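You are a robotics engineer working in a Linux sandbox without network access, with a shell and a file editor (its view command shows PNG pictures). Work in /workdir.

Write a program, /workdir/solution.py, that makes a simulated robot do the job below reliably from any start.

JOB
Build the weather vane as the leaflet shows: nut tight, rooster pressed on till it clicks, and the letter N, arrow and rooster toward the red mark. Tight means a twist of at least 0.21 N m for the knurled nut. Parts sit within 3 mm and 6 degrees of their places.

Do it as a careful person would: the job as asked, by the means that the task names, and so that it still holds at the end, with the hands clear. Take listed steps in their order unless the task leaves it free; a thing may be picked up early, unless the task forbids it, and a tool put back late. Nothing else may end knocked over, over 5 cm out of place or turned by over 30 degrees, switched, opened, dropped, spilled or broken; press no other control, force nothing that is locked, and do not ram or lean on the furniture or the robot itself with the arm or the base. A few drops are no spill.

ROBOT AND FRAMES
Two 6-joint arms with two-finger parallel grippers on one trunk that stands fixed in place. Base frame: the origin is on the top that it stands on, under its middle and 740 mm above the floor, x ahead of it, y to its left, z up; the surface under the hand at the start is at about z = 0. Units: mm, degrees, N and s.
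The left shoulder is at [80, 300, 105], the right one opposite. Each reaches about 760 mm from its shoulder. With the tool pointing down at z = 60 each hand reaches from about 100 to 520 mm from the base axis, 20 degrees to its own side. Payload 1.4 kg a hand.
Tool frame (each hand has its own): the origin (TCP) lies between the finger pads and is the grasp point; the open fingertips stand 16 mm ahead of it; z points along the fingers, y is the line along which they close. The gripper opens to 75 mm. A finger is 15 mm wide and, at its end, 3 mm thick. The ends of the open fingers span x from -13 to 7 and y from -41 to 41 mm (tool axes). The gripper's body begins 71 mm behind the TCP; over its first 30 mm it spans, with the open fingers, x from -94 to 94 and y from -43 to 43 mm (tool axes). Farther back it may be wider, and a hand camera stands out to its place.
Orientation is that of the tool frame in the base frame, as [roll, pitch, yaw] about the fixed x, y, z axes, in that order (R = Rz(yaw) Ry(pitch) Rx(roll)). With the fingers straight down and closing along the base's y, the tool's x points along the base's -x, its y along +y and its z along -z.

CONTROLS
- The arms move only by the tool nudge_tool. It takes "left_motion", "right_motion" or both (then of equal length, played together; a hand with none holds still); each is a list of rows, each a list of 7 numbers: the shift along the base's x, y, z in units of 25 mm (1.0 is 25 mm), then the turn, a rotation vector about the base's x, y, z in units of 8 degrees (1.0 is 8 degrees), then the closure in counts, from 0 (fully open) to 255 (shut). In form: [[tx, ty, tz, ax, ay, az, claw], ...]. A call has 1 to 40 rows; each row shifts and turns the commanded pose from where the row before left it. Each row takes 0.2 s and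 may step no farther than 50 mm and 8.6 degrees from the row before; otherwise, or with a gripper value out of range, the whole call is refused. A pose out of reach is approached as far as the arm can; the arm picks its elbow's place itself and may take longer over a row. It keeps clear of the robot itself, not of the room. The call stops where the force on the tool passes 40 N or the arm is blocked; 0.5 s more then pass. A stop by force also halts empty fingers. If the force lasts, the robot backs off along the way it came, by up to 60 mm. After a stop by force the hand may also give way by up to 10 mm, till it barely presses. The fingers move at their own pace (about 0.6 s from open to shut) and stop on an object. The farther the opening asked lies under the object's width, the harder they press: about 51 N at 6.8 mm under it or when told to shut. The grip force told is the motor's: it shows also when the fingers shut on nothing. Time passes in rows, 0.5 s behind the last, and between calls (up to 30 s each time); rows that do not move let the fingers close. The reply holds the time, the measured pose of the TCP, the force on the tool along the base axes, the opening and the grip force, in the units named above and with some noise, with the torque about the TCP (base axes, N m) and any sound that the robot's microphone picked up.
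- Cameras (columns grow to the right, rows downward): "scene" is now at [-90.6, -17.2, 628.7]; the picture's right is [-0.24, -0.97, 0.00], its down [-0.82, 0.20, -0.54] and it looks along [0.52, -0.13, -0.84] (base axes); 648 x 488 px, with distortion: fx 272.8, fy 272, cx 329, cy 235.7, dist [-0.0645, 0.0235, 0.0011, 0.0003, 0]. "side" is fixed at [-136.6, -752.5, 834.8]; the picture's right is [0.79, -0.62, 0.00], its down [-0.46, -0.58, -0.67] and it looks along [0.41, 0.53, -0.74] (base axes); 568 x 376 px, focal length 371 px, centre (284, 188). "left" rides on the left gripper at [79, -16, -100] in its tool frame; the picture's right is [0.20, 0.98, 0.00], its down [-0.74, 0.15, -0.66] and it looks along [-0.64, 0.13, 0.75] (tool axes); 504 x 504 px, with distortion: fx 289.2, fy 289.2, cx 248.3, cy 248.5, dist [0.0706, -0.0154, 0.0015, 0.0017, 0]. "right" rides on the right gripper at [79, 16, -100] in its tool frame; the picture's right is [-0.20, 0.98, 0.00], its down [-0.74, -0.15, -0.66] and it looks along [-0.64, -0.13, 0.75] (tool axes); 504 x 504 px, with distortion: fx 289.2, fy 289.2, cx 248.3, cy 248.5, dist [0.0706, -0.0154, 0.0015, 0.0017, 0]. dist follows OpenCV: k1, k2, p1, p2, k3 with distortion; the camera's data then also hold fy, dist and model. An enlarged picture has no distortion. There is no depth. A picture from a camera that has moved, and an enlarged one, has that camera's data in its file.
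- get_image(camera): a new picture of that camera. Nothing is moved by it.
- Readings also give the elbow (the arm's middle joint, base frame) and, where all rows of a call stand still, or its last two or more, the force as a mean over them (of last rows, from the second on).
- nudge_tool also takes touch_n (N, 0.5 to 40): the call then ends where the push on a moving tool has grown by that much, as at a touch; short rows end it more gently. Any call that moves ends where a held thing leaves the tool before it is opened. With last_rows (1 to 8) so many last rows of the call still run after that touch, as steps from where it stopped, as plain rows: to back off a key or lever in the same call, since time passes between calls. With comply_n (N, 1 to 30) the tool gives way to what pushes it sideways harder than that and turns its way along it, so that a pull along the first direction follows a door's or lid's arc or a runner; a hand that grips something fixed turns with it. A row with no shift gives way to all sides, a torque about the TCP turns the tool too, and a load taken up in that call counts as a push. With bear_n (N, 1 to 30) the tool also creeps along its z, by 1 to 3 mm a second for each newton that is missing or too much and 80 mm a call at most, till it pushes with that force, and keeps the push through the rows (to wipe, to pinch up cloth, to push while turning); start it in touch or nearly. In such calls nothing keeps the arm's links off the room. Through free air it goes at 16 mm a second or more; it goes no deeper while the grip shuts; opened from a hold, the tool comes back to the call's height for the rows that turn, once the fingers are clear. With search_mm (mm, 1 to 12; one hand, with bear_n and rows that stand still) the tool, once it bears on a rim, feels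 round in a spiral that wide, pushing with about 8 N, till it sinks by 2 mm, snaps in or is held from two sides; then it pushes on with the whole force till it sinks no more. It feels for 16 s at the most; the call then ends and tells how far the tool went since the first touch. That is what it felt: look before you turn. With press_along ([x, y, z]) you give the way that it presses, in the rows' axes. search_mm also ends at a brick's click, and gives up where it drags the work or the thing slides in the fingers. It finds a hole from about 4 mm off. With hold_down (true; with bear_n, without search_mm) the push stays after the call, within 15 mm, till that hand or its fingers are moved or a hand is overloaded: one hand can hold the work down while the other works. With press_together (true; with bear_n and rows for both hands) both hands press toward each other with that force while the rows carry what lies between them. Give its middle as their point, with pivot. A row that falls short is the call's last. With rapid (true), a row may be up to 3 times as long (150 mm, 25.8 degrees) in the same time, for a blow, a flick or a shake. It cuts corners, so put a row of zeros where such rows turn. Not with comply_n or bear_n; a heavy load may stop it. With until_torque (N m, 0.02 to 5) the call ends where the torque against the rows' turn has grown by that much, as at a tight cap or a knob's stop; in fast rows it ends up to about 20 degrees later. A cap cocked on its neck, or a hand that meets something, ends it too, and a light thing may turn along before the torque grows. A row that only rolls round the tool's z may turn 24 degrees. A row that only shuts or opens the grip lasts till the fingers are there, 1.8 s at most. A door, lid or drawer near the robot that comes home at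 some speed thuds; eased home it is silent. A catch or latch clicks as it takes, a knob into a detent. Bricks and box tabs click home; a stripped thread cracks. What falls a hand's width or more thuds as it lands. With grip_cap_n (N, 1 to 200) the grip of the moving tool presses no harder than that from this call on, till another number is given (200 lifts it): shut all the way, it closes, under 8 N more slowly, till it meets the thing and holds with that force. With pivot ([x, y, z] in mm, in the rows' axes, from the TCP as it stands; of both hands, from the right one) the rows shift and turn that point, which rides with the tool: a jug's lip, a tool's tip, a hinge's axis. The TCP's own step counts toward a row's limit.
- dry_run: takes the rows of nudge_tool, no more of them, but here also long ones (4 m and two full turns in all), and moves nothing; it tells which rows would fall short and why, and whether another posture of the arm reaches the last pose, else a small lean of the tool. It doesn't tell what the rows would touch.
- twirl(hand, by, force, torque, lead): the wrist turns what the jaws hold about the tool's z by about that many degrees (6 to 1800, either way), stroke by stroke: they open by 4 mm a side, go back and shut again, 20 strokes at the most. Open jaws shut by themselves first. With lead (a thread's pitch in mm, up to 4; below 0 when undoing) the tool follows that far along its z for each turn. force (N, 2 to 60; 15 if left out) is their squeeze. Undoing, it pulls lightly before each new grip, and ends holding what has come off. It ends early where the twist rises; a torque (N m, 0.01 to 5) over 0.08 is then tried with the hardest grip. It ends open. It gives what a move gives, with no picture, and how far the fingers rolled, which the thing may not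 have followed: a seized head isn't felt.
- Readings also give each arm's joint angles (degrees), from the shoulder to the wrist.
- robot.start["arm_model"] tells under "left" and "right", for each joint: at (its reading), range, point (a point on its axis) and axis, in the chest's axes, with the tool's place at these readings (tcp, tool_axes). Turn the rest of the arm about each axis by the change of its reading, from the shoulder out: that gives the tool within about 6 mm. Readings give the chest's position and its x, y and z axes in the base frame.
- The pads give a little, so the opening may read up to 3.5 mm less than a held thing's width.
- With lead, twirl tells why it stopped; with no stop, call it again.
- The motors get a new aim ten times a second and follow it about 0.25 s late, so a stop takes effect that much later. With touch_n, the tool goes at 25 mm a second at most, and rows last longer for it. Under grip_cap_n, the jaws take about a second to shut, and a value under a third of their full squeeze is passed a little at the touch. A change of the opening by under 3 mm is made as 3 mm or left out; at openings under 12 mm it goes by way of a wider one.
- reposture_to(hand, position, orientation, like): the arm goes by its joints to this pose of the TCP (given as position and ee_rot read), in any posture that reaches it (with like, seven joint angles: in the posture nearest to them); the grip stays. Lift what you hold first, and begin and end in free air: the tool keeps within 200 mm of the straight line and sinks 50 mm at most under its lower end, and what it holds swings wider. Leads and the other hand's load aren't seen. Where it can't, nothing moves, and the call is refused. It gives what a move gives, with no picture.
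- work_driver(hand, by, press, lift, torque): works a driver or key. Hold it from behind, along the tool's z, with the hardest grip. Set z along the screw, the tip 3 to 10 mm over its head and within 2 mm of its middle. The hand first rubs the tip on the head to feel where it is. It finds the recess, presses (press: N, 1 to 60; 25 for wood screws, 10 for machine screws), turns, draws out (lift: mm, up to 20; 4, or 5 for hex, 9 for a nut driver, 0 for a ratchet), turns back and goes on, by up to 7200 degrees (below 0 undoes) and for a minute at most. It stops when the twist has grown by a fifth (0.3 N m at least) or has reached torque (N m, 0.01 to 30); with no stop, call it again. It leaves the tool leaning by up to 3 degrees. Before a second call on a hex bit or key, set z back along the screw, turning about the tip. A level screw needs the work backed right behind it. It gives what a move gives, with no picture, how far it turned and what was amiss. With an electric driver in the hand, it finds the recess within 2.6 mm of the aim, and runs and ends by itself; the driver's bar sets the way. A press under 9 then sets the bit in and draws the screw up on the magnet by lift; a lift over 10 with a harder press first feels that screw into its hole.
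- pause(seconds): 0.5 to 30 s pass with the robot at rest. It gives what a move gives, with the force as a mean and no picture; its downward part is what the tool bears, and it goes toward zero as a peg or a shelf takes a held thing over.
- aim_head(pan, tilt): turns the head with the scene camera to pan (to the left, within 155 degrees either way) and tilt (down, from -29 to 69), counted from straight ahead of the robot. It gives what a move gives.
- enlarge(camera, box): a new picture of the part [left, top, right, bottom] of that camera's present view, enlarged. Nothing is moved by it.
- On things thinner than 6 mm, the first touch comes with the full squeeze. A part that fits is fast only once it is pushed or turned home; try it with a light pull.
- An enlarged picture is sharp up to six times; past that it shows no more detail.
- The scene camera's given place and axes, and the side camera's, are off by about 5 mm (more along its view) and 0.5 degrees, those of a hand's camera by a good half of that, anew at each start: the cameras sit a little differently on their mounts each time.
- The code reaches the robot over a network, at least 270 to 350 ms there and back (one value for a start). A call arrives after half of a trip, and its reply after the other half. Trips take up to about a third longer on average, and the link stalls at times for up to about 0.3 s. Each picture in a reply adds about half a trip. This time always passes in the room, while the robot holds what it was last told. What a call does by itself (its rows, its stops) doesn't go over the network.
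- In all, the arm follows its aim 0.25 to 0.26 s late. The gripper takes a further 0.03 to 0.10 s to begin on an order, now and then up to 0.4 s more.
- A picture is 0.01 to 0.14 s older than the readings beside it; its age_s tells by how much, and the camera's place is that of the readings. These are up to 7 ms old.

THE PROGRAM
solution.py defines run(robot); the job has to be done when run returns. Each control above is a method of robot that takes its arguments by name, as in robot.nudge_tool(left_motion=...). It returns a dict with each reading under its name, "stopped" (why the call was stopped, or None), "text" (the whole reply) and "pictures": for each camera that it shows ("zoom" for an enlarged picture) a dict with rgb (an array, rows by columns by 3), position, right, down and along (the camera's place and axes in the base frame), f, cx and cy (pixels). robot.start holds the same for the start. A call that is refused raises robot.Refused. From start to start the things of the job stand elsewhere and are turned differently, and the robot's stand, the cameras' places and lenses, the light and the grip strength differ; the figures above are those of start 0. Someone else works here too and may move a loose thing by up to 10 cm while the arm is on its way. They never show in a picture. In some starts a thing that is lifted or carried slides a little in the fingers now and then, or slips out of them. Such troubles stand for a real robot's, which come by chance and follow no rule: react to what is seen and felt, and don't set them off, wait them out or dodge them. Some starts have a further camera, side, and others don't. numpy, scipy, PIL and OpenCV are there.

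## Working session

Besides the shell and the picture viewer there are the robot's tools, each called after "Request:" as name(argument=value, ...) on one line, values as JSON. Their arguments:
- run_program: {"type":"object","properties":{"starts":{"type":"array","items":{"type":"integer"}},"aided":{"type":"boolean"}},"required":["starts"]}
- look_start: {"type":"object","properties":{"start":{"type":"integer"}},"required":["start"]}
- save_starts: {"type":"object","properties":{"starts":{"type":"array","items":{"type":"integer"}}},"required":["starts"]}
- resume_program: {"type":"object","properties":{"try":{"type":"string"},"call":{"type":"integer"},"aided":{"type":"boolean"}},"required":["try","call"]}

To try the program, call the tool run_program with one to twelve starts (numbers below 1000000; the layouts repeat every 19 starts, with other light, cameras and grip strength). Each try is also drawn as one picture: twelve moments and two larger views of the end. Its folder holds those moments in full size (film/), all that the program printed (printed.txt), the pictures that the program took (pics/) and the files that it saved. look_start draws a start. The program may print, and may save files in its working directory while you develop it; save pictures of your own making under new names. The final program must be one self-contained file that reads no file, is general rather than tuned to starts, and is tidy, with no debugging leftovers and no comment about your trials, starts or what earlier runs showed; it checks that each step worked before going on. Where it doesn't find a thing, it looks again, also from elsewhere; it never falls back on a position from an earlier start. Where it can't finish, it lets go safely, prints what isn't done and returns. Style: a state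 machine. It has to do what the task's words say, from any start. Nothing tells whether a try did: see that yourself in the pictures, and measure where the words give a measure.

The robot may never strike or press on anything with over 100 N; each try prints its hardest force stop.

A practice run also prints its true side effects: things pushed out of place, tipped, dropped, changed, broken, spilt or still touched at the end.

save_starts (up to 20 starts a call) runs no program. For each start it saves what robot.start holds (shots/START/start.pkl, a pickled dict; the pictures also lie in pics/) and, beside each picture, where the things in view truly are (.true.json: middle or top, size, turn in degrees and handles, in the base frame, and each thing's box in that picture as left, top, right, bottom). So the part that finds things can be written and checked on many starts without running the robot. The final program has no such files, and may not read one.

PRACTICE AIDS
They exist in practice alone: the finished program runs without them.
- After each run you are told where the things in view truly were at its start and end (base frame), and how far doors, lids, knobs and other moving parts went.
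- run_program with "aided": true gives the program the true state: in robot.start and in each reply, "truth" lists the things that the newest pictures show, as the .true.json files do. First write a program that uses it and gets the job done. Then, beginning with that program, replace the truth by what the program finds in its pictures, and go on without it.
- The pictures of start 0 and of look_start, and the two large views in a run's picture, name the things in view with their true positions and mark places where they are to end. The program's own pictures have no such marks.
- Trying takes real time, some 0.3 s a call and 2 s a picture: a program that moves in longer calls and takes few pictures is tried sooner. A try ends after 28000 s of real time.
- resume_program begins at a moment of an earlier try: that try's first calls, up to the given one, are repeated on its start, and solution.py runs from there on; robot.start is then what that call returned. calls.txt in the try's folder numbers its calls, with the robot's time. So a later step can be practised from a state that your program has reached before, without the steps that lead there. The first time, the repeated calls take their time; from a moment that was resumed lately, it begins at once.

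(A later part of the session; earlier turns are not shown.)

```bash
cd /workdir && cat src/s00_head.py src/s10_geom.py src/s35_belief.py
```

```text
"""Builds the weather vane of the leaflet with two arms."""
import copy
import functools
import itertools

import cv2
import numpy as np
from scipy.spatial.transform import Rotation

DEG = np.pi / 180
UP = np.array([0.0, 0.0, 1.0])
HANDS = ("right", "left")


class Trouble(Exception):
    """A step did not work out."""


# ---------------------------------------------------------------- poses

def _turn(angle, i, j):
    """Rotation matrices that turn axis i toward axis j; angle (degrees) may be an array."""
    angle = np.asarray(angle, float) * DEG
    m = np.zeros(angle.shape + (3, 3))
    m[..., 3 - i - j, 3 - i - j] = 1
    m[..., i, i] = m[..., j, j] = np.cos(angle)
    m[..., j, i] = np.sin(angle)
    m[..., i, j] = -m[..., j, i]
    return m


def rx(angle):
    return _turn(angle, 1, 2)


def ry(angle):
    return _turn(angle, 2, 0)


def rz(angle):
    return _turn(angle, 0, 1)


def pose(rot=np.eye(3), at=(0, 0, 0)):
    m = np.eye(4)
    m[:3, :3], m[:3, 3] = rot, at
    return m


def spin(angle):
    return pose(rz(angle))


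def shift(x=0.0, y=0.0, z=0.0):
    return pose(at=(x, y, z))


def about(frame, angles, tool):
    """A tool's poses as it turns, with a frame, about that frame's upright axis."""
    return np.array([frame @ spin(angle) for angle in angles]) @ tool


def inverse(m):
    return pose(m[:3, :3].T, -m[:3, :3].T @ m[:3, 3])


def carry(m, points):
    return np.asarray(points, float) @ m[:3, :3].T + m[:3, 3]


def to_rotvec(rot):
    return Rotation.from_matrix(rot).as_rotvec() / DEG


def from_rotvec(vector):
    return cv2.Rodrigues(np.asarray(vector, float) * DEG)[0]


def twist(six):
    """The pose made of a shift (mm) and a rotation vector (degrees)."""
    return pose(from_rotvec(six[3:]), six[:3])


def moved(m, six):
    """Pose m shifted along, and turned on the spot about, the outer frame's axes."""
    return pose(from_rotvec(six[3:]) @ m[:3, :3], m[:3, 3] + six[:3])


def difference(a, b):
    """The six numbers for which moved(b, six) is a."""
    return np.r_[a[:3, 3] - b[:3, 3], to_rotvec(a[:3, :3] @ b[:3, :3].T)]


def norm(v):
    return np.linalg.norm(v, axis=-1)


def unit(v):
    v = np.asarray(v, float)
    return v / np.maximum(norm(v), 1e-9)[..., None]


def dot(a, b):
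    return (a * b).sum(-1)


def wrap(angle, period=360):
    return (angle + period / 2) % period - period / 2


def heading(m):
    return np.arctan2(m[1, 0], m[0, 0]) / DEG


def lean(m):
    return np.arccos(np.clip(m[2, 2], -1, 1)) / DEG


# ---------------------------------------------------------------- arm kinematics

FINGERS_DOWN = np.diag([-1.0, 1.0, -1.0])
SIDE = {"right": 1, "left": -1}
SHOULDER = {hand: np.array([60.0, -300.0 * side, 105.0]) for hand, side in SIDE.items()}
UPPER_ARM = np.array([0.0, 0.0, 264.0])
FOREARM = np.array([-60.0, 0.0, 245.0])
WRIST = np.array([0.0, 0.0, -73.9])
HAND = np.array([44.0, 0.0, 166.3])
STIFFNESS = np.array([500, 500, 500, 10, 10, 10])  # N m to the radian
LIMITS = {hand: np.array([sorted((-148 * side, 173 * side)), (-88, 118), (2, 175), (-88, 88), (-88, 88), (-118, 118)], float)
          for hand, side in SIDE.items()}


def tool_pose(at, yaw=0.0, tilt=0.0):
    """Fingers down, closing level; a positive tilt swings the fingertips toward yaw and lowers the camera."""
    return pose(rz(yaw) @ ry(-tilt) @ FINGERS_DOWN, at)


def links(hand, q):
    """Origin and axes of upper arm, forearm, wrist and tool; q may hold many sets of joint angles."""
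    q = np.asarray(q, float)
    base = rz(q[..., 0])
    upper = base @ ry(q[..., 1])
    fore = upper @ ry(q[..., 2])
    wrist = fore @ ry(q[..., 3] - 180)
    tool = wrist @ rx(q[..., 4]) @ rz(q[..., 5]) @ FINGERS_DOWN
    shoulder = SHOULDER[hand] + 20 * base[..., 0]
    elbow = shoulder + upper @ UPPER_ARM
    joint = elbow + fore @ FOREARM
    return (shoulder, upper), (elbow, fore), (joint, wrist), (joint + wrist @ WRIST + tool @ HAND, tool)


def forward(hand, q):
    at, rot = links(hand, q)[3]
    return pose(rot, at)


def backward(hand, m):
    """Joint angles that put the tool at pose m (or at many poses); where the arm is too short it is fully stretched."""
    joint = m[..., :3, 3] - m[..., :3, :3] @ HAND - SHOULDER[hand]
    swing = np.arctan2(joint[..., 1], joint[..., 0]) / DEG
    rot = rz(-swing) @ m[..., :3, :3] @ FINGERS_DOWN
    pitch = np.arctan2(rot[..., 0, 2], rot[..., 2, 2]) / DEG
    wrist = ry(pitch) @ WRIST
    out, up = norm(joint[..., :2]) - 20 - wrist[..., 0], joint[..., 2] - wrist[..., 2]
    a, b = norm(UPPER_ARM), norm(FOREARM)
    bend = np.arccos(np.clip((out * out + up * up - a * a - b * b) / (2 * a * b), -1, 1))
    shoulder = (np.arctan2(out, up) - np.arctan2(b * np.sin(bend), a + b * np.cos(bend))) / DEG
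    elbow = (bend - np.arctan2(FOREARM[0], FOREARM[2])) / DEG
    return np.stack([swing, shoulder, elbow, pitch + 180 - shoulder - elbow, np.arcsin(np.clip(-rot[..., 1, 2], -1, 1)) / DEG,
                     np.arctan2(rot[..., 1, 0], rot[..., 1, 1]) / DEG], -1)


def give(hand, q, point):
    """Degrees by which the joints' aims must lead for each newton pressed down at a point (given in the tool's frame)."""
    at, rot = links(hand, q[..., None, :] + np.r_[np.zeros((1, 6)), 0.01 * np.eye(6)])[3]
    height = at[..., 2] + dot(rot[..., 2, :], point[..., None, :])
    return (height[..., :1] - height[..., 1:]) / 0.01 / 1000 / DEG ** 2 / STIFFNESS


def joint_room(hand, q):
    """Degrees left to the nearest joint limit; the elbow keeps away from full stretch, the wrist from over the shoulder."""
    limbs, pitches = np.array([UPPER_ARM, FOREARM, -WRIST]), np.cumsum(q[..., 1:4], -1) * DEG
    out = np.cos(pitches) @ limbs[:, 0] + np.sin(pitches) @ limbs[:, 2]
    return np.min([(q - LIMITS[hand][:, 0]).min(-1), (LIMITS[hand][:, 1] - q).min(-1), q[..., 2] - 28, out / 3 - 8], 0)


# ---------------------------------------------------------------- what is believed about the robot and the things

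class Belief:
    """Jointly Gaussian knowledge of named groups of six numbers (mm and degrees)."""

    def __init__(self):
        self.mean, self.covariance, self.places, self.used = np.zeros(0), np.zeros((0, 0)), {}, set()

    def __getitem__(self, name):
        self.used.add(name)
        return self.mean[self.places[name]]

    def fade(self, name, share, spread):
        """Keeps only a share of what is known about a group; the rest is drawn anew with this spread."""
        if name not in self.places:
            self.places[name] = slice(len(self.mean), len(self.mean) + 6)
            self.mean, self.covariance = np.pad(self.mean, (0, 6)), np.pad(self.covariance, (0, 6))
        place = self.places[name]
        self.mean[place] *= share
        self.covariance[place] *= share
        self.covariance[:, place] *= share
        self.loosen(name, np.multiply(spread, np.sqrt(1 - share ** 2)))

    def loosen(self, name, spread, axes=np.eye(3)):
        """Adds this spread, along and about the given axes, to a group."""
        root = np.kron(np.eye(2), axes) * spread
        self.covariance[self.places[name], self.places[name]] += root @ root.T

    def slopes(self, function):
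        """The pose that the function gives, and how it changes with each number."""
        self.used = set()
        value, slopes = function(), np.zeros((6, len(self.mean)))
        for k in [k for name in self.used for k in range(len(self.mean))[self.places[name]]]:
            self.mean[k] += 1e-3
            other = function()
            self.mean[k] -= 1e-3
            turn = other[:3, :3] @ value[:3, :3].T
            slopes[:, k] = np.r_[other[:3, 3] - value[:3, 3], turn[[2, 0, 1], [1, 2, 0]] / DEG] * 1e3
        return value, slopes

    def expect(self, function):
        value, slopes = self.slopes(function)
        return value, slopes @ self.covariance @ slopes.T

    def redefine(self, name, slopes):
        """The group now stands for the deviation of another quantity, which has these slopes."""
        change = np.eye(len(self.mean))
        change[self.places[name]] = slopes
        self.covariance = change @ self.covariance @ change.T
        self.mean[self.places[name]] = 0

    def learn(self, function, seen, information, pull=np.zeros(6), noise=np.zeros((6, 6))):
        """Takes in that the function's pose was seen at this pose, with this information and remaining pull."""
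        before = self.mean.copy()
        for _ in range(4):
            value, slopes = self.slopes(function)
            off = difference(value, seen) + slopes @ (before - self.mean)
            link = self.covariance @ slopes.T
            gain = link @ np.linalg.inv(np.eye(6) + information @ (slopes @ link + noise))
            step = before + gain @ (pull - information @ off) - self.mean
            self.mean += step
            if np.abs(step).max() < 0.7:
                break
        self.covariance -= gain @ information @ link.T
        self.covariance = (self.covariance + self.covariance.T) / 2


ON_TABLE = np.array([8, 8, 0.2, 0.15, 0.15, 4])


class Thing:
    """A thing whose pose is believed relative to its parent: the table (None), another thing or an arm."""

    def __init__(self, belief, name):
        self.belief, self.name, self.shape = belief, name, SHAPES[name]
        self.evidence = 0  # edge points that pictures have shown, less those that they have failed to show
        self.forget()

    def put(self, parent, anchor, spread, entry=0):
        """The thing is at the anchor, give or take the spread in its parent's axes, and comes free when lifted by entry."""
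        self.parent, self.anchor, self.entry, self.lost = parent, anchor, entry, False
        self.belief.fade(self.name, 0, 0)
        self.belief.loosen(self.name, spread, anchor[:3, :3].T)

    def forget(self):
        self.put(None, shift(z=-2000), ON_TABLE)
        self.lost, self.hint = True, 0

    def suspect(self, where, hint):
        """A lost thing is kept where most speaks for it, so that the arms avoid that place and look at it."""
        if hint > self.hint:
            self.anchor, self.hint = where, hint

    def known(self):
        return not any(bearer.lost for bearer in self.bearers())

    def relative(self):
        return self.anchor @ twist(self.belief[self.name])

    def pose(self):
        return self.parent.pose() @ self.relative() if self.parent else self.relative()

    def pass_to(self, parent, symmetry=np.eye(4)):
        """Changes the parent, or the choice among frames in which the thing looks the same, and keeps what is known."""
        def relative():
            return (inverse(parent.pose()) @ self.pose() if parent else self.pose()) @ symmetry

        anchor = relative()
        self.belief.redefine(self.name, self.belief.slopes(lambda: inverse(anchor) @ relative())[1])
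        self.parent, self.anchor = parent, anchor

    def bearers(self):
        """The things that this one rests on, from below, and then itself."""
        return (self.parent.bearers() if isinstance(self.parent, Thing) else []) + [self]

    def points(self):
        return carry(self.pose(), self.shape.hull())

    def solids(self):
        where = self.pose()
        return [solid.at(where) for solid in self.shape.solids]


class Arm:
    """An arm's readings, and the errors that lie between them and where its tool and camera truly are."""
    DRIFT = (1.2, 1.2, 1.2, 0.25, 0.25, 0.25)

    def __init__(self, belief, hand, reply):
        self.belief, self.hand, self.claw = belief, hand, 0
        self.load, self.grasp = None, 0  # what the hand holds, and the gap at which it took it
        self.update(reply)
        self.looked, self.aim = self.joints, self.read
        for name, spread in (("joints", (1.5, 1.5, 1.5, 2, 2.5, 2.5)), ("foot", (2, 2, 2, 0.5, 0.5, 0.5)),
                             ("flange", (2.5, 2.5, 4, 0.3, 0.3, 0.3)), ("drift", self.DRIFT)):
            belief.fade((hand, name), 0, spread)

    def update(self, reply):
        roll, pitch, yaw = reply[self.hand + "_ee_rot"]
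        self.set_read(pose(rz(yaw) @ ry(pitch) @ rx(roll), reply[self.hand + "_position"]))
        self.gap = reply[self.hand + "_finger_gap"]
        self.force = np.array(reply.get(self.hand + "_mean force") or reply[self.hand + "_contact_force"], float)
        self.torque = np.array(reply[self.hand + "_torque"], float)

    def holding(self):
        return self.gap > max(self.grasp - 6, 2)

    def set_read(self, read):
        self.read, self.joints = read, backward(self.hand, read)

    def memory(self, joints):
        """How much of the error found at the last look still holds at these joint angles."""
        return np.exp(-(norm(joints - self.looked) / 45) ** 2)

    def refresh(self):
        """Before a look: the error that no model explains has changed with the posture."""
        if norm(self.joints - self.looked) > 0.3:
            self.belief.fade((self.hand, "drift"), 0.98 * self.memory(self.joints), self.DRIFT)
            self.looked = self.joints

    def _ends(self, joints):
        foot = shift(*SHOULDER[self.hand])
        return (foot @ twist(self.belief[self.hand, "foot"]) @ inverse(foot),
                twist(self.belief[self.hand, "flange"] + self.belief[self.hand, "drift"] * self.memory(joints)))

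    def pose(self):
        foot, flange = self._ends(self.joints)
        return foot @ forward(self.hand, self.joints + self.belief[self.hand, "joints"]) @ flange

    def joints_for(self, where):
        """The joint readings at which the tool truly has this pose."""
        joints = self.looked
        for _ in range(2):
            foot, flange = self._ends(joints)
            joints = backward(self.hand, inverse(foot) @ where @ inverse(flange)) - self.belief[self.hand, "joints"]
        return joints

    def room(self, poses):
        """Degrees left to the nearest joint limit, for many poses of the tool."""
        foot, flange = self._ends(self.joints)
        return joint_room(self.hand, backward(self.hand, inverse(foot) @ poses @ inverse(flange)) - self.belief[self.hand, "joints"])

    def reading_for(self, where):
        return forward(self.hand, self.joints_for(where))

    def true_joints(self):
        return backward(self.hand, self.pose())

    def faces(self):
        frames = [pose(rot, at) for at, rot in links(self.hand, self.true_joints())]
        return np.vstack([carry(frame, faces) for frame, faces in zip(frames, (*ARM_FACES, hand_faces(self.hand, self.gap)))])


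class Camera:
    """The scene camera, or one that rides on an arm."""

    def __init__(self, belief, name, picture, arm=None):
        self.belief, self.name, self.arm = belief, name, arm
        view = View(picture)
        self.mount = inverse(arm.read) @ view.given if arm else view.given
        self.size, self.distortion = view.size, np.array(picture.get("dist", np.zeros(5)), float)
        self.matrix = np.r_[np.c_[np.diag(view.focal), view.centre], [(0, 0, 1)]]
        belief.fade((name, "mount"), 0, (2.7, 2.7, 5, 0.5, 0.5, 0.5) if arm else (5, 5, 9, 0.5, 0.5, 0.5))

    def seat(self):
        return self.mount @ twist(self.belief[self.name, "mount"])

    def pose(self):
        return self.arm.pose() @ self.seat() if self.arm else self.seat()

    def pixels(self, points):
        """Where points appear in the full, distorted picture."""
        seen = carry(inverse(self.pose()), points)
        rays = np.c_[np.clip(seen[:, :2] / np.maximum(seen[:, 2:], 1), -1.5, 1.5), np.ones(len(seen))]
        return cv2.projectPoints(rays, np.zeros(3), np.zeros(3), self.matrix, self.distortion)[0][:, 0]

    def box(self, points, margin):
        """The part of the picture that holds these points with a margin (mm) around them."""
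        pixels = np.clip(self.pixels(points), 0, self.size)
        low, high = pixels.min(0), pixels.max(0)
        spare = 2 * margin * self.matrix[0, 0] / norm(np.mean(points, 0) - self.pose()[:3, 3])
        size = np.clip(((high - low + spare) / self.size).max(), 1 / 6, 1) * self.size
        corner = np.clip((low + high - size) / 2, 0, self.size - size)
        return [float(value) for value in (*corner, *(corner + size))]
```

```bash
cd /workdir && cat src/s50_rig.py src/s60_skills.py
```

```text
# ---------------------------------------------------------------- moving and looking

PLAY = {"base": 0, "holder": (0.8, 0.8, 0, 0, 0, 0.4), "mast": (0.25, 0.25, 0.1, 0.6, 0.6, 1),
        "cross": (0.3, 0.3, 0.2, 0.8, 0.8, 1.5), "arrow": (0.3, 0.3, 0.2, 0.8, 0.8, 2)}
LOW_THINGS = 40  # travel stays above whatever may lie unseen on the table


def claw_for(gap):
    return int(np.clip(round(255 * (1 - gap / 75)), 0, 255))


def eased(poses, mm, degrees):
    """Poses along a densely given path, one to a row, beginning and ending slowly."""
    steps = np.array([difference(b, a) for a, b in zip(poses, poses[1:])])
    along = np.r_[0, np.cumsum(np.maximum(norm(steps[:, :3]) / mm, norm(steps[:, 3:]) / degrees) + 1e-9)]
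    count = 1
    while (speeds := np.minimum(np.minimum(np.arange(count) + 1, count - np.arange(count)) / 3, 1)).sum() < along[-1]:
        count += 1
    places = np.interp(np.cumsum(speeds) / speeds.sum() * along[-1], along, np.arange(len(poses)))
    return [moved(poses[k], steps[k] * (place - k)) for place, k in zip(places, np.minimum(places.astype(int), len(steps) - 1))]


class Rig:
    """The robot together with all that is believed about it and about the things around it."""

    def __init__(self, robot):
        self.robot, self.belief, self.clicked = robot, Belief(), False
        self.things = {name: Thing(self.belief, name) for name in SHAPES}
        self.arms = {hand: Arm(self.belief, hand, robot.start) for hand in HANDS}
        self.cameras = {name: Camera(self.belief, name, robot.start["pictures"][name], self.arms.get(name))
                        for name in ("scene", *HANDS)}
        self.fence, self.random = Fence(), np.random.default_rng(0)
        for arm in self.arms.values():
            self.fence.admit(SHOULDER[arm.hand])
            self.fence.admit(arm.read[:3, 3])

    def other(self, arm):
        return self.arms[HANDS[arm.hand == "right"]]

    def note(self, reply):
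        for arm in self.arms.values():
            arm.update(reply)
        self.clicked |= "snap" in reply["text"]
        return reply

    # Moves. Poses are true poses of the tool unless they are called readings.

    def play(self, arm, readings, **options):
        """Leads the arm's aim through these readings, one to a row; the reply of the last call is returned."""
        steps = [difference(b, a) for a, b in zip([arm.aim] + readings, readings)]
        rows = [[float(value) for value in (*step[:3] / 25, *step[3:] / 8, arm.claw)] for step in steps]
        for first in range(0, len(rows), 40):
            reply = self.note(self.robot.nudge_tool(**{arm.hand + "_motion": rows[first:first + 40]}, **options))
            stopped = reply["stopped"] or "out of reach" in reply["text"] and "at the end of its reach"
            arm.aim = arm.read if stopped else readings[:first + 40][-1]
            if arm.load and not arm.holding():
                raise Trouble(f"the {arm.load.name} slipped out of the fingers")
            if stopped and (options or not reply["stopped"] and norm(difference(readings[-1], arm.read)) < 8):
                break
            if stopped:
                raise Trouble(f"the {arm.hand} arm stopped: {stopped}")
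        return reply

    def push(self, arm, *poses, mm=15, degrees=5, **options):
        """Moves the aim straight from pose to pose, whether or not the soft arm can follow."""
        return self.play(arm, eased([arm.aim] + [arm.reading_for(where) for where in poses], mm, degrees), **options)

    def glide(self, arm, *poses, **options):
        """Moves a tool that is in free air straight from pose to pose, making up for what it trails its aim."""
        arm.aim = arm.read
        return self.push(arm, *poses, **options)

    def relax(self, arm):
        """Takes back what the aim has been pushed beyond the tool."""
        self.play(arm, eased([arm.aim, arm.read], 8, 3))

    def settle(self, arm, where, mm=1.0, tries=4):
        """Corrects for sag and friction until the tool rests at the pose."""
        wound = np.zeros(6)
        for _ in range(tries):
            off = difference(arm.reading_for(where), arm.read)
            if norm(off[:3]) < mm and norm(off[3:]) < 0.7 * mm:
                break
            if "out of reach" in self.glide(arm, where)["text"] and norm(difference(where, arm.pose())[:3]) > 2.5:
                raise Trouble(f"the {arm.hand} arm does not reach")
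            wound += difference(arm.aim, arm.read)
            if norm(wound[:3]) > 10:
                arm.aim = moved(arm.read, wound)
                raise Trouble(f"something is in the way of the {arm.hand} hand")

    def solids(self, *without):
        return [solid for thing in self.things.values() if thing not in without for solid in thing.solids()] + [self.fence]

    def space(self, arm, gap=None, postures=()):
        """The room for this arm's travel, with what it holds; the other arm is going to take the postures."""
        load = as_balls(carry(arm.load.relative(), arm.load.shape.hull(10)), 3) if arm.load else np.zeros((0, 4))
        return Space(arm.hand, round(arm.gap if gap is None else gap), self.solids(arm.load),
                     [self.other(arm).true_joints(), *postures], load, LOW_THINGS)

    def travel(self, arm, where, gap=None, stop_short=False):
        """Takes the tool clear of everything to a pose, or only to the start of the last, straight stretch.

        The fingers take the new gap only after the hand has backed out into the open.
        """
        space, speed = self.space(arm, gap), (42, 8) if not arm.load else (15, 4) if arm.load.shape.round else (28, 6)
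        out, before = self.space(arm).way_out(arm.pose(), space), space.way_out(where, space)
        ends = backward(arm.hand, np.array([out, before]))
        way = space.route(*ends, 22) or space.route(*ends, 12)
        if way is None:
            raise Trouble(f"there is no clear way for the {arm.hand} arm")
        if norm(difference(out, arm.pose())) > 3:
            self.glide(arm, out, mm=20)
        corners, readings = [arm.joints] + [arm.joints_for(forward(arm.hand, joints)) for joints in way], []
        for a, b in zip(corners, corners[1:]):
            readings += eased([forward(arm.hand, joints) for joints in np.linspace(a, b, int(np.abs(b - a).max() / 3) + 2)], *speed)
        if not stop_short:
            readings += eased([readings[-1], arm.reading_for(where)], 20, 5)
        arm.aim, arm.claw = arm.read, arm.claw if gap is None else claw_for(gap)
        self.play(arm, readings)

    def grip(self, arm, gap, **options):
        arm.claw = claw_for(gap)
        return self.play(arm, [arm.aim], **options)

    # Looks.

    def picture(self, camera, points=None, margin=10):
        """A new picture, enlarged around the points if there are any."""
        if points is None:
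            view = View(self.robot.get_image(camera=camera.name)["pictures"][camera.name])
        else:
            view = View(self.robot.enlarge(camera=camera.name, box=camera.box(points, margin))["pictures"]["zoom"])
        if camera.arm:
            camera.arm.set_read(view.given @ inverse(camera.mount))
        else:
            camera.mount = view.given
        for arm in self.arms.values():
            if arm is camera.arm or arm.load:
                arm.refresh()
        return view

    def faces(self, *without):
        """All that can hide a thing from a camera."""
        return np.vstack([arm.faces() for arm in self.arms.values() if arm not in without]
                         + [carry(thing.pose(), thing.shape.faces) for thing in self.things.values()
                            if thing not in without and thing.known() and thing.name not in ("can", "leaflet")])

    def in_view(self, camera, thing):
        """Whether a good part of a thing should show in a camera's picture."""
        eye, pixels = inverse(camera.pose()), camera.pixels(thing.points())
        inside = ((pixels > 10) & (pixels < camera.size - 10)).all(1)
        return (inside & ~hidden(carry(eye, thing.points()), carry(eye, self.faces(thing)))).mean() > 0.4

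    def match(self, camera, view, thing, doubt=0):
        """Lays a thing on a picture, allowing that it has moved by the doubt (mm and degrees, in its parent's axes)."""
        expected, covariance = self.belief.expect(lambda: inverse(camera.pose()) @ thing.pose())
        covariance += model_noise(expected)
        eye = inverse(camera.pose())
        root = np.kron(np.eye(2), (eye @ thing.parent.pose() if thing.parent else eye)[:3, :3]) * doubt
        match = Match(view, thing.shape, expected, covariance + root @ root.T, carry(eye, self.faces(thing)))
        match.surprise = match.distance(covariance)
        return match

    def observe(self, camera, view, thing, doubt=None, least=0.55):
        """Learns a thing's pose from a picture, where it is expected or else within the doubt; tells whether it was seen."""
        match, moved_by = self.match(camera, view, thing), None
        if doubt is not None and match.count and (match.found < 0.8 or match.surprise > 4):
            wider = self.match(camera, view, thing, doubt)
            gain = wider.found * min(wider.count / match.count / 0.85, 1) - match.found
            if gain > (-0.01 if match.surprise > 4 else max(0.08, 16 / match.count)):
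                match, moved_by = wider, doubt
        thing.evidence += (match.credit() - 0.5) * match.count
        if match.credit() < (0.63 if isinstance(thing.parent, Arm) else least) or match.count < 25:
            return False
        if moved_by is not None:
            self.belief.loosen(thing.name, moved_by, thing.anchor[:3, :3].T)
        elif match.surprise > 3.5:
            self.belief.loosen((camera.name, "drift" if camera.arm else "mount"), Arm.DRIFT)
            self.unsettle(thing)
        self.belief.learn(lambda: inverse(camera.pose()) @ thing.pose(), match.pose, match.information, match.pull,
                          model_noise(match.pose))
        return True

    def unsettle(self, thing):
        """A thing has been touched: it, and all that bears it, may have shifted within its play."""
        for bearer in thing.bearers():
            self.belief.loosen(bearer.name, PLAY.get(bearer.name, (0.3, 0.3, 0.2, 0.7, 0.7, 1)))

    def calibrate_camera(self, arm):
        """Finds how a hand's camera sits on its mount from the fingers in its picture."""
        camera, fingers = self.cameras[arm.hand], finger_shape(arm.gap)
        view = self.picture(camera, carry(arm.pose(), fingers.hull()), 12)
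        match = Match(view, fingers, *self.belief.expect(lambda: inverse(camera.seat())), np.zeros((0, 3, 3)))
        if match.found > 0.5:
            self.belief.learn(lambda: inverse(camera.seat()), match.pose, match.information, match.pull,
                              np.diag(np.square([0.2, 0.6, 0.8, 0.5, 0.5, 0.3])))
        return match.found > 0.5


# ---------------------------------------------------------------- picking and placing

SLID = np.array([2.5, 0.5, 2.5, 1.5, 4, 1.5])  # how far a thing may slide between the fingers, in the tool's axes
NUDGED = np.array([4, 4, 0.5, 1, 1, 4])
ASKEW = np.array([1, 1, 4, 3, 3, 5])
SWUNG = np.array([0, 0, 0, 0, 0, 12])
LOOSE = {"arrow": SWUNG, "holder": NUDGED}
WEIGHTS = {"mast": 2.3}  # N


def borne(rig, host):
    return [thing for thing in rig.things.values() if thing.parent is host]


def around(rig, host, thing, doubt):
    """The doubts with which to look at a thing and, before it, at its host, at what bears that and at what else that bears."""
    others = host.bearers()[-2:] + borne(rig, host) if isinstance(host, Thing) else [] if host else grounds_at(rig, thing.points())
    return {**{other: LOOSE.get(other.name) for other in others if other is not thing}, thing: doubt}


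def reach_for(rig, thing, leg):
    """Brings the open fingers round a part, looking on the way, since it may have been moved."""
    arm, camera, (symmetry, skew) = leg.arm, rig.cameras[leg.arm.hand], leg.side
    tool, opening = spin(skew) @ leg.hold.tool, leg.hold.opening + 1.5 * abs(skew)
    thing.pass_to(thing.parent, symmetry)
    planned, in_hand = thing.pose(), isinstance(thing.parent, Arm)
    doubt = SLID if in_hand else NUDGED + TIPPY.get(thing.name, 0)

    def look_again():
        if thing not in look(rig, camera, around(rig, thing.parent, thing, doubt), thing.points(), 20):
            thing.lost = not in_hand
            raise Trouble(f"the {thing.name} is not where it was")
        if norm(thing.pose()[:3, 3] - planned[:3, 3]) > 15:
            raise Trouble(f"the {thing.name} has moved")

    rig.travel(arm, planned @ tool @ STANDOFF, opening, stop_short=True)
    if not rig.in_view(camera, thing):
        for _ in views_of(rig, arm, thing.points(), (0, 25, 220)):
            look_again()
        rig.travel(arm, thing.pose() @ tool @ STANDOFF, opening)
    for stages in ((50, 24), (0,)):
        if rig.in_view(camera, thing):
            look_again()
        way = np.array(approach(thing.pose() @ tool))
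        if Space(arm.hand, round(opening), rig.solids(thing)).clearance(backward(arm.hand, way), tips=0).min() < 0:
            raise Trouble(f"there is no room to take the {thing.name} like this")
        rig.glide(arm, *[thing.pose() @ tool @ shift(z=-back) for back in stages], mm=12)
    rig.settle(arm, thing.pose() @ tool, 1.4)
    if leg.hold.further:
        rig.play(arm, eased([arm.aim, arm.aim @ shift(z=leg.hold.further)], 3, 3))


def take(rig, thing, leg):
    """Shuts the fingers, which centre and square the part, and lifts it free or has the other hand let go of it."""
    arm, hold = leg.arm, leg.hold
    rig.grip(arm, 0, grip_cap_n=200)
    if abs(arm.gap - hold.width + 1.2) > 3.3:
        rig.grip(arm, hold.opening)
        raise Trouble(f"the fingers missed the {thing.name}")
    parent, anchor = thing.parent, thing.relative()
    if isinstance(parent, Thing):
        rig.unsettle(parent)
    thing.pass_to(arm, spin(leg.side[1]))
    arm.load, arm.grasp = thing, arm.gap
    squared = 0 if thing.shape.sphere else 1
    rig.belief.loosen(thing.name, (0.7, 3, 0.7, 1 + 2 * squared, 1.5, 1 + 2 * squared), thing.anchor[:3, :3].T)
    rig.belief.learn(lambda: thing.relative() @ hold.tool, np.eye(4), np.diag([0, 2, 0, 2 * squared, 0, 2 * squared]))
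    if isinstance(parent, Arm):
        withdraw(rig, parent, 16, 50)
    elif not draw_up(rig, arm, thing.entry + 16, WEIGHTS.get(thing.name, 0.5)):
        arm.load = None
        thing.put(parent, anchor, ON_TABLE / 4, thing.entry)
        rig.grip(arm, hold.opening)
        raise Trouble(f"the {thing.name} is stuck")


def withdraw(rig, arm, spare=13, back=35):
    """Opens the fingers a little and takes them straight back."""
    arm.load = None
    rig.grip(arm, arm.gap + spare)
    rig.glide(arm, arm.pose() @ shift(z=-back), mm=10)


def draw_up(rig, arm, height, weight):
    """Lifts the held part straight up; the joints' aims lead for its weight, since a sagging wrist wedges it in its slot."""
    start, point = arm.read, arm.load.relative()[:3, 3]
    joints = backward(arm.hand, np.array([shift(z=rise) @ start for rise in np.r_[0, np.arange(0, height, 3), height]]))
    for pull in (weight, weight + 2.5):
        way = [forward(arm.hand, q - give(arm.hand, q, point) * pull) for q in joints]
        rig.play(arm, way[:2] + eased(way[1:], 8, 3))
        if norm(arm.read[:3, 3] - start[:3, 3] - height * UP) < 7.5 + 2 * (pull - weight):
            return True
        rig.play(arm, eased([way[-1], way[0], start], 8, 3))
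    return False


def side_view(rig, arm, points, postures=()):
    """Sends the other hand, or else the head, to see the points across this hand's line of sight."""
    along = bearing_of(points.mean(0) - rig.cameras[arm.hand].pose()[:3, 3])
    options = grid(range(-180, 180, 15), (20, 32, 44, 55, 65), (170, 220, 280, 350, 430))
    costs = 2.5 * np.cos((options[:, 0] - along) * DEG) ** 2 + np.abs(options[:, 1] - 48) / 40 + options[:, 2] / 200
    return go_to_see(rig, rig.other(arm), points, options, costs, postures) or head_on(rig, points.mean(0))


def look_at_load(rig, arm):
    """Finds how the part lies in the fingers, where it may have slid; false if it should show and does not."""
    def others():
        yield head_on(rig, arm.load.pose()[:3, 3])
        yield side_view(rig, arm, arm.load.points())

    own = rig.cameras[arm.hand]
    if look(rig, own, {arm.load: SLID}, margin=12) or not rig.in_view(own, arm.load):
        return True
    return any(look(rig, camera, {arm.load: 3 * SLID}, margin=36) for camera in itertools.chain([own], others()))


def at_fingertips(leg):
    """Whether a round part has slid so far that the fingers no longer reach round it."""
    return leg.arm.load.shape.round and norm((leg.arm.load.relative() @ leg.hold.tool)[:3, 3]) > 8


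def put_down(rig, arm):
    """Lowers a part until it or the hand touches something, and lets go of it."""
    lowest = min(arm.load.points()[:, 2].min(), arm.pose()[2, 3] - 10)
    rig.glide(arm, shift(z=-max(lowest, 0) - 3) @ arm.pose(), mm=3, touch_n=8)
    rig.relax(arm)
    arm.load.forget()
    withdraw(rig, arm)


def goal_of(leg, rise, aside=(0, 0)):
    """The tool's pose when the held part is this far above its seat."""
    return leg.berth.pose() @ spin(leg.turn) @ shift(*aside, rise) @ leg.berth.rest @ inverse(leg.arm.load.relative())


def offset(leg):
    """Where the held part is, counted from its seat."""
    return carry(inverse(leg.berth.pose() @ spin(leg.turn)), leg.arm.load.pose()[:3, 3]) - leg.berth.rest[:3, 3]


def watch(rig, leg):
    """The cameras that see the held part go in: one from the side, and the hand's own."""
    arm, berth = leg.arm, leg.berth
    points = carry(berth.pose(), circle(12, berth.mouth()) + np.arange(-2, 6)[:, None] * UP * 3)
    low = goal_of(leg, berth.shortfall(leg.hold))
    return [side_view(rig, arm, points, backward(arm.hand, np.array([low, low @ STANDOFF]))), rig.cameras[arm.hand]]


def inspect(rig, leg, cameras):
    """Looks at the held part together with what it goes on, and more widely if either fails to show.

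    The mast, which cannot have been moved, may be hidden or show only by what sits on it.
    """
    thing, host = leg.arm.load, leg.berth.host
    points = carry(thing.pose(), np.vstack([circle(15, -35), circle(15, 40)]))
    seen, marks, missed = set(), {host, *borne(rig, host)} if leg.berth.threaded() else {host}, False
    for wide in (1, 3):
        for camera in cameras if wide == 1 else cameras + [head_on(rig, points.mean(0))]:
            shown = look(rig, camera, around(rig, host, thing, SLID * wide), points, 20 * wide)
            missed |= thing not in shown and rig.in_view(camera, thing)
            seen.update(shown)
        if thing in seen and seen & marks and not missed:
            return
    for needed in [thing] if leg.berth.threaded() else [thing, host]:
        if needed not in seen:
            raise Trouble(f"the {needed.name} is not to be seen")


def near_side(leg):
    """An offset toward the wrist: the chamfer on that side steers the soft arm, whereas the one beyond would lock it."""
    wrist = links(leg.arm.hand, leg.arm.true_joints())[2][0]
    return 2.0 * unit(carry(inverse(leg.berth.pose() @ spin(leg.turn)), wrist) - leg.berth.entry * UP)[:2]


def line_up(rig, leg, cameras, rise, aside):
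    """Brings the held part down to this height over its seat, step by step, until it is seen to be in line."""
    arm = leg.arm
    for _ in range(6):
        inspect(rig, leg, cameras)
        at, off = offset(leg), difference(goal_of(leg, rise, aside), arm.pose())
        if norm(at[:2] - aside) < 1.2 and abs(at[2] - rise) < 2.5 and norm(off[3:]) < 1.5:
            break
        rig.settle(arm, goal_of(leg, rise + 3 * (norm(at[:2] - aside) > 3), aside), tries=3)


def lower(rig, leg, aside=np.zeros(2)):
    """Takes the part down as far as the hand can go, or until it touches; the offset ends once it is in."""
    rises = np.linspace(offset(leg)[2], leg.berth.shortfall(leg.hold) - 2, 9)[1:]
    shares = np.clip((rises - leg.berth.entry + 12) / 6, 0, 1)
    rig.push(leg.arm, *[goal_of(leg, rise, aside * share) for rise, share in zip(rises, shares)], mm=5, touch_n=15)
    if leg.berth.host:
        rig.unsettle(leg.berth.host)


def lift_clear(rig, arm, berth, above=HOVER):
    """Lifts the held part straight up if it is in or on the berth."""
    at = arm.load.pose()[:3, 3] - berth.place()[:3, 3]
    if norm(at[:2]) < 25 and at[2] < berth.entry + above - 2:
        rig.glide(arm, *[shift(z=rise) @ arm.pose() for rise in np.linspace(0, berth.entry + above - at[2], 5)], mm=8)


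def let_go(rig, leg):
    rig.relax(leg.arm)
    leg.berth.receive(leg.arm.load, leg.turn)
    withdraw(rig, leg.arm)


def confirm(rig, thing, cameras):
    """Whether a part is seen where it has been put: by these cameras, or else from other places."""
    def others():
        yield head_on(rig, thing.pose()[:3, 3])
        for arm in rig.arms.values():
            park(rig, rig.other(arm))
            yield from views_of(rig, arm, thing.points(), (-40, 35, 200), (40, 35, 200))

    doubt = ASKEW + LOOSE.get(thing.name, 0) if thing.parent else NUDGED + TIPPY.get(thing.name, 0)
    doubts, thing.evidence = around(rig, thing.parent, thing, doubt), 0
    return any(thing in look(rig, camera, doubts, thing.points(), 20, 0.6) and thing.evidence > 0
               for camera in itertools.chain(cameras, others()))
```

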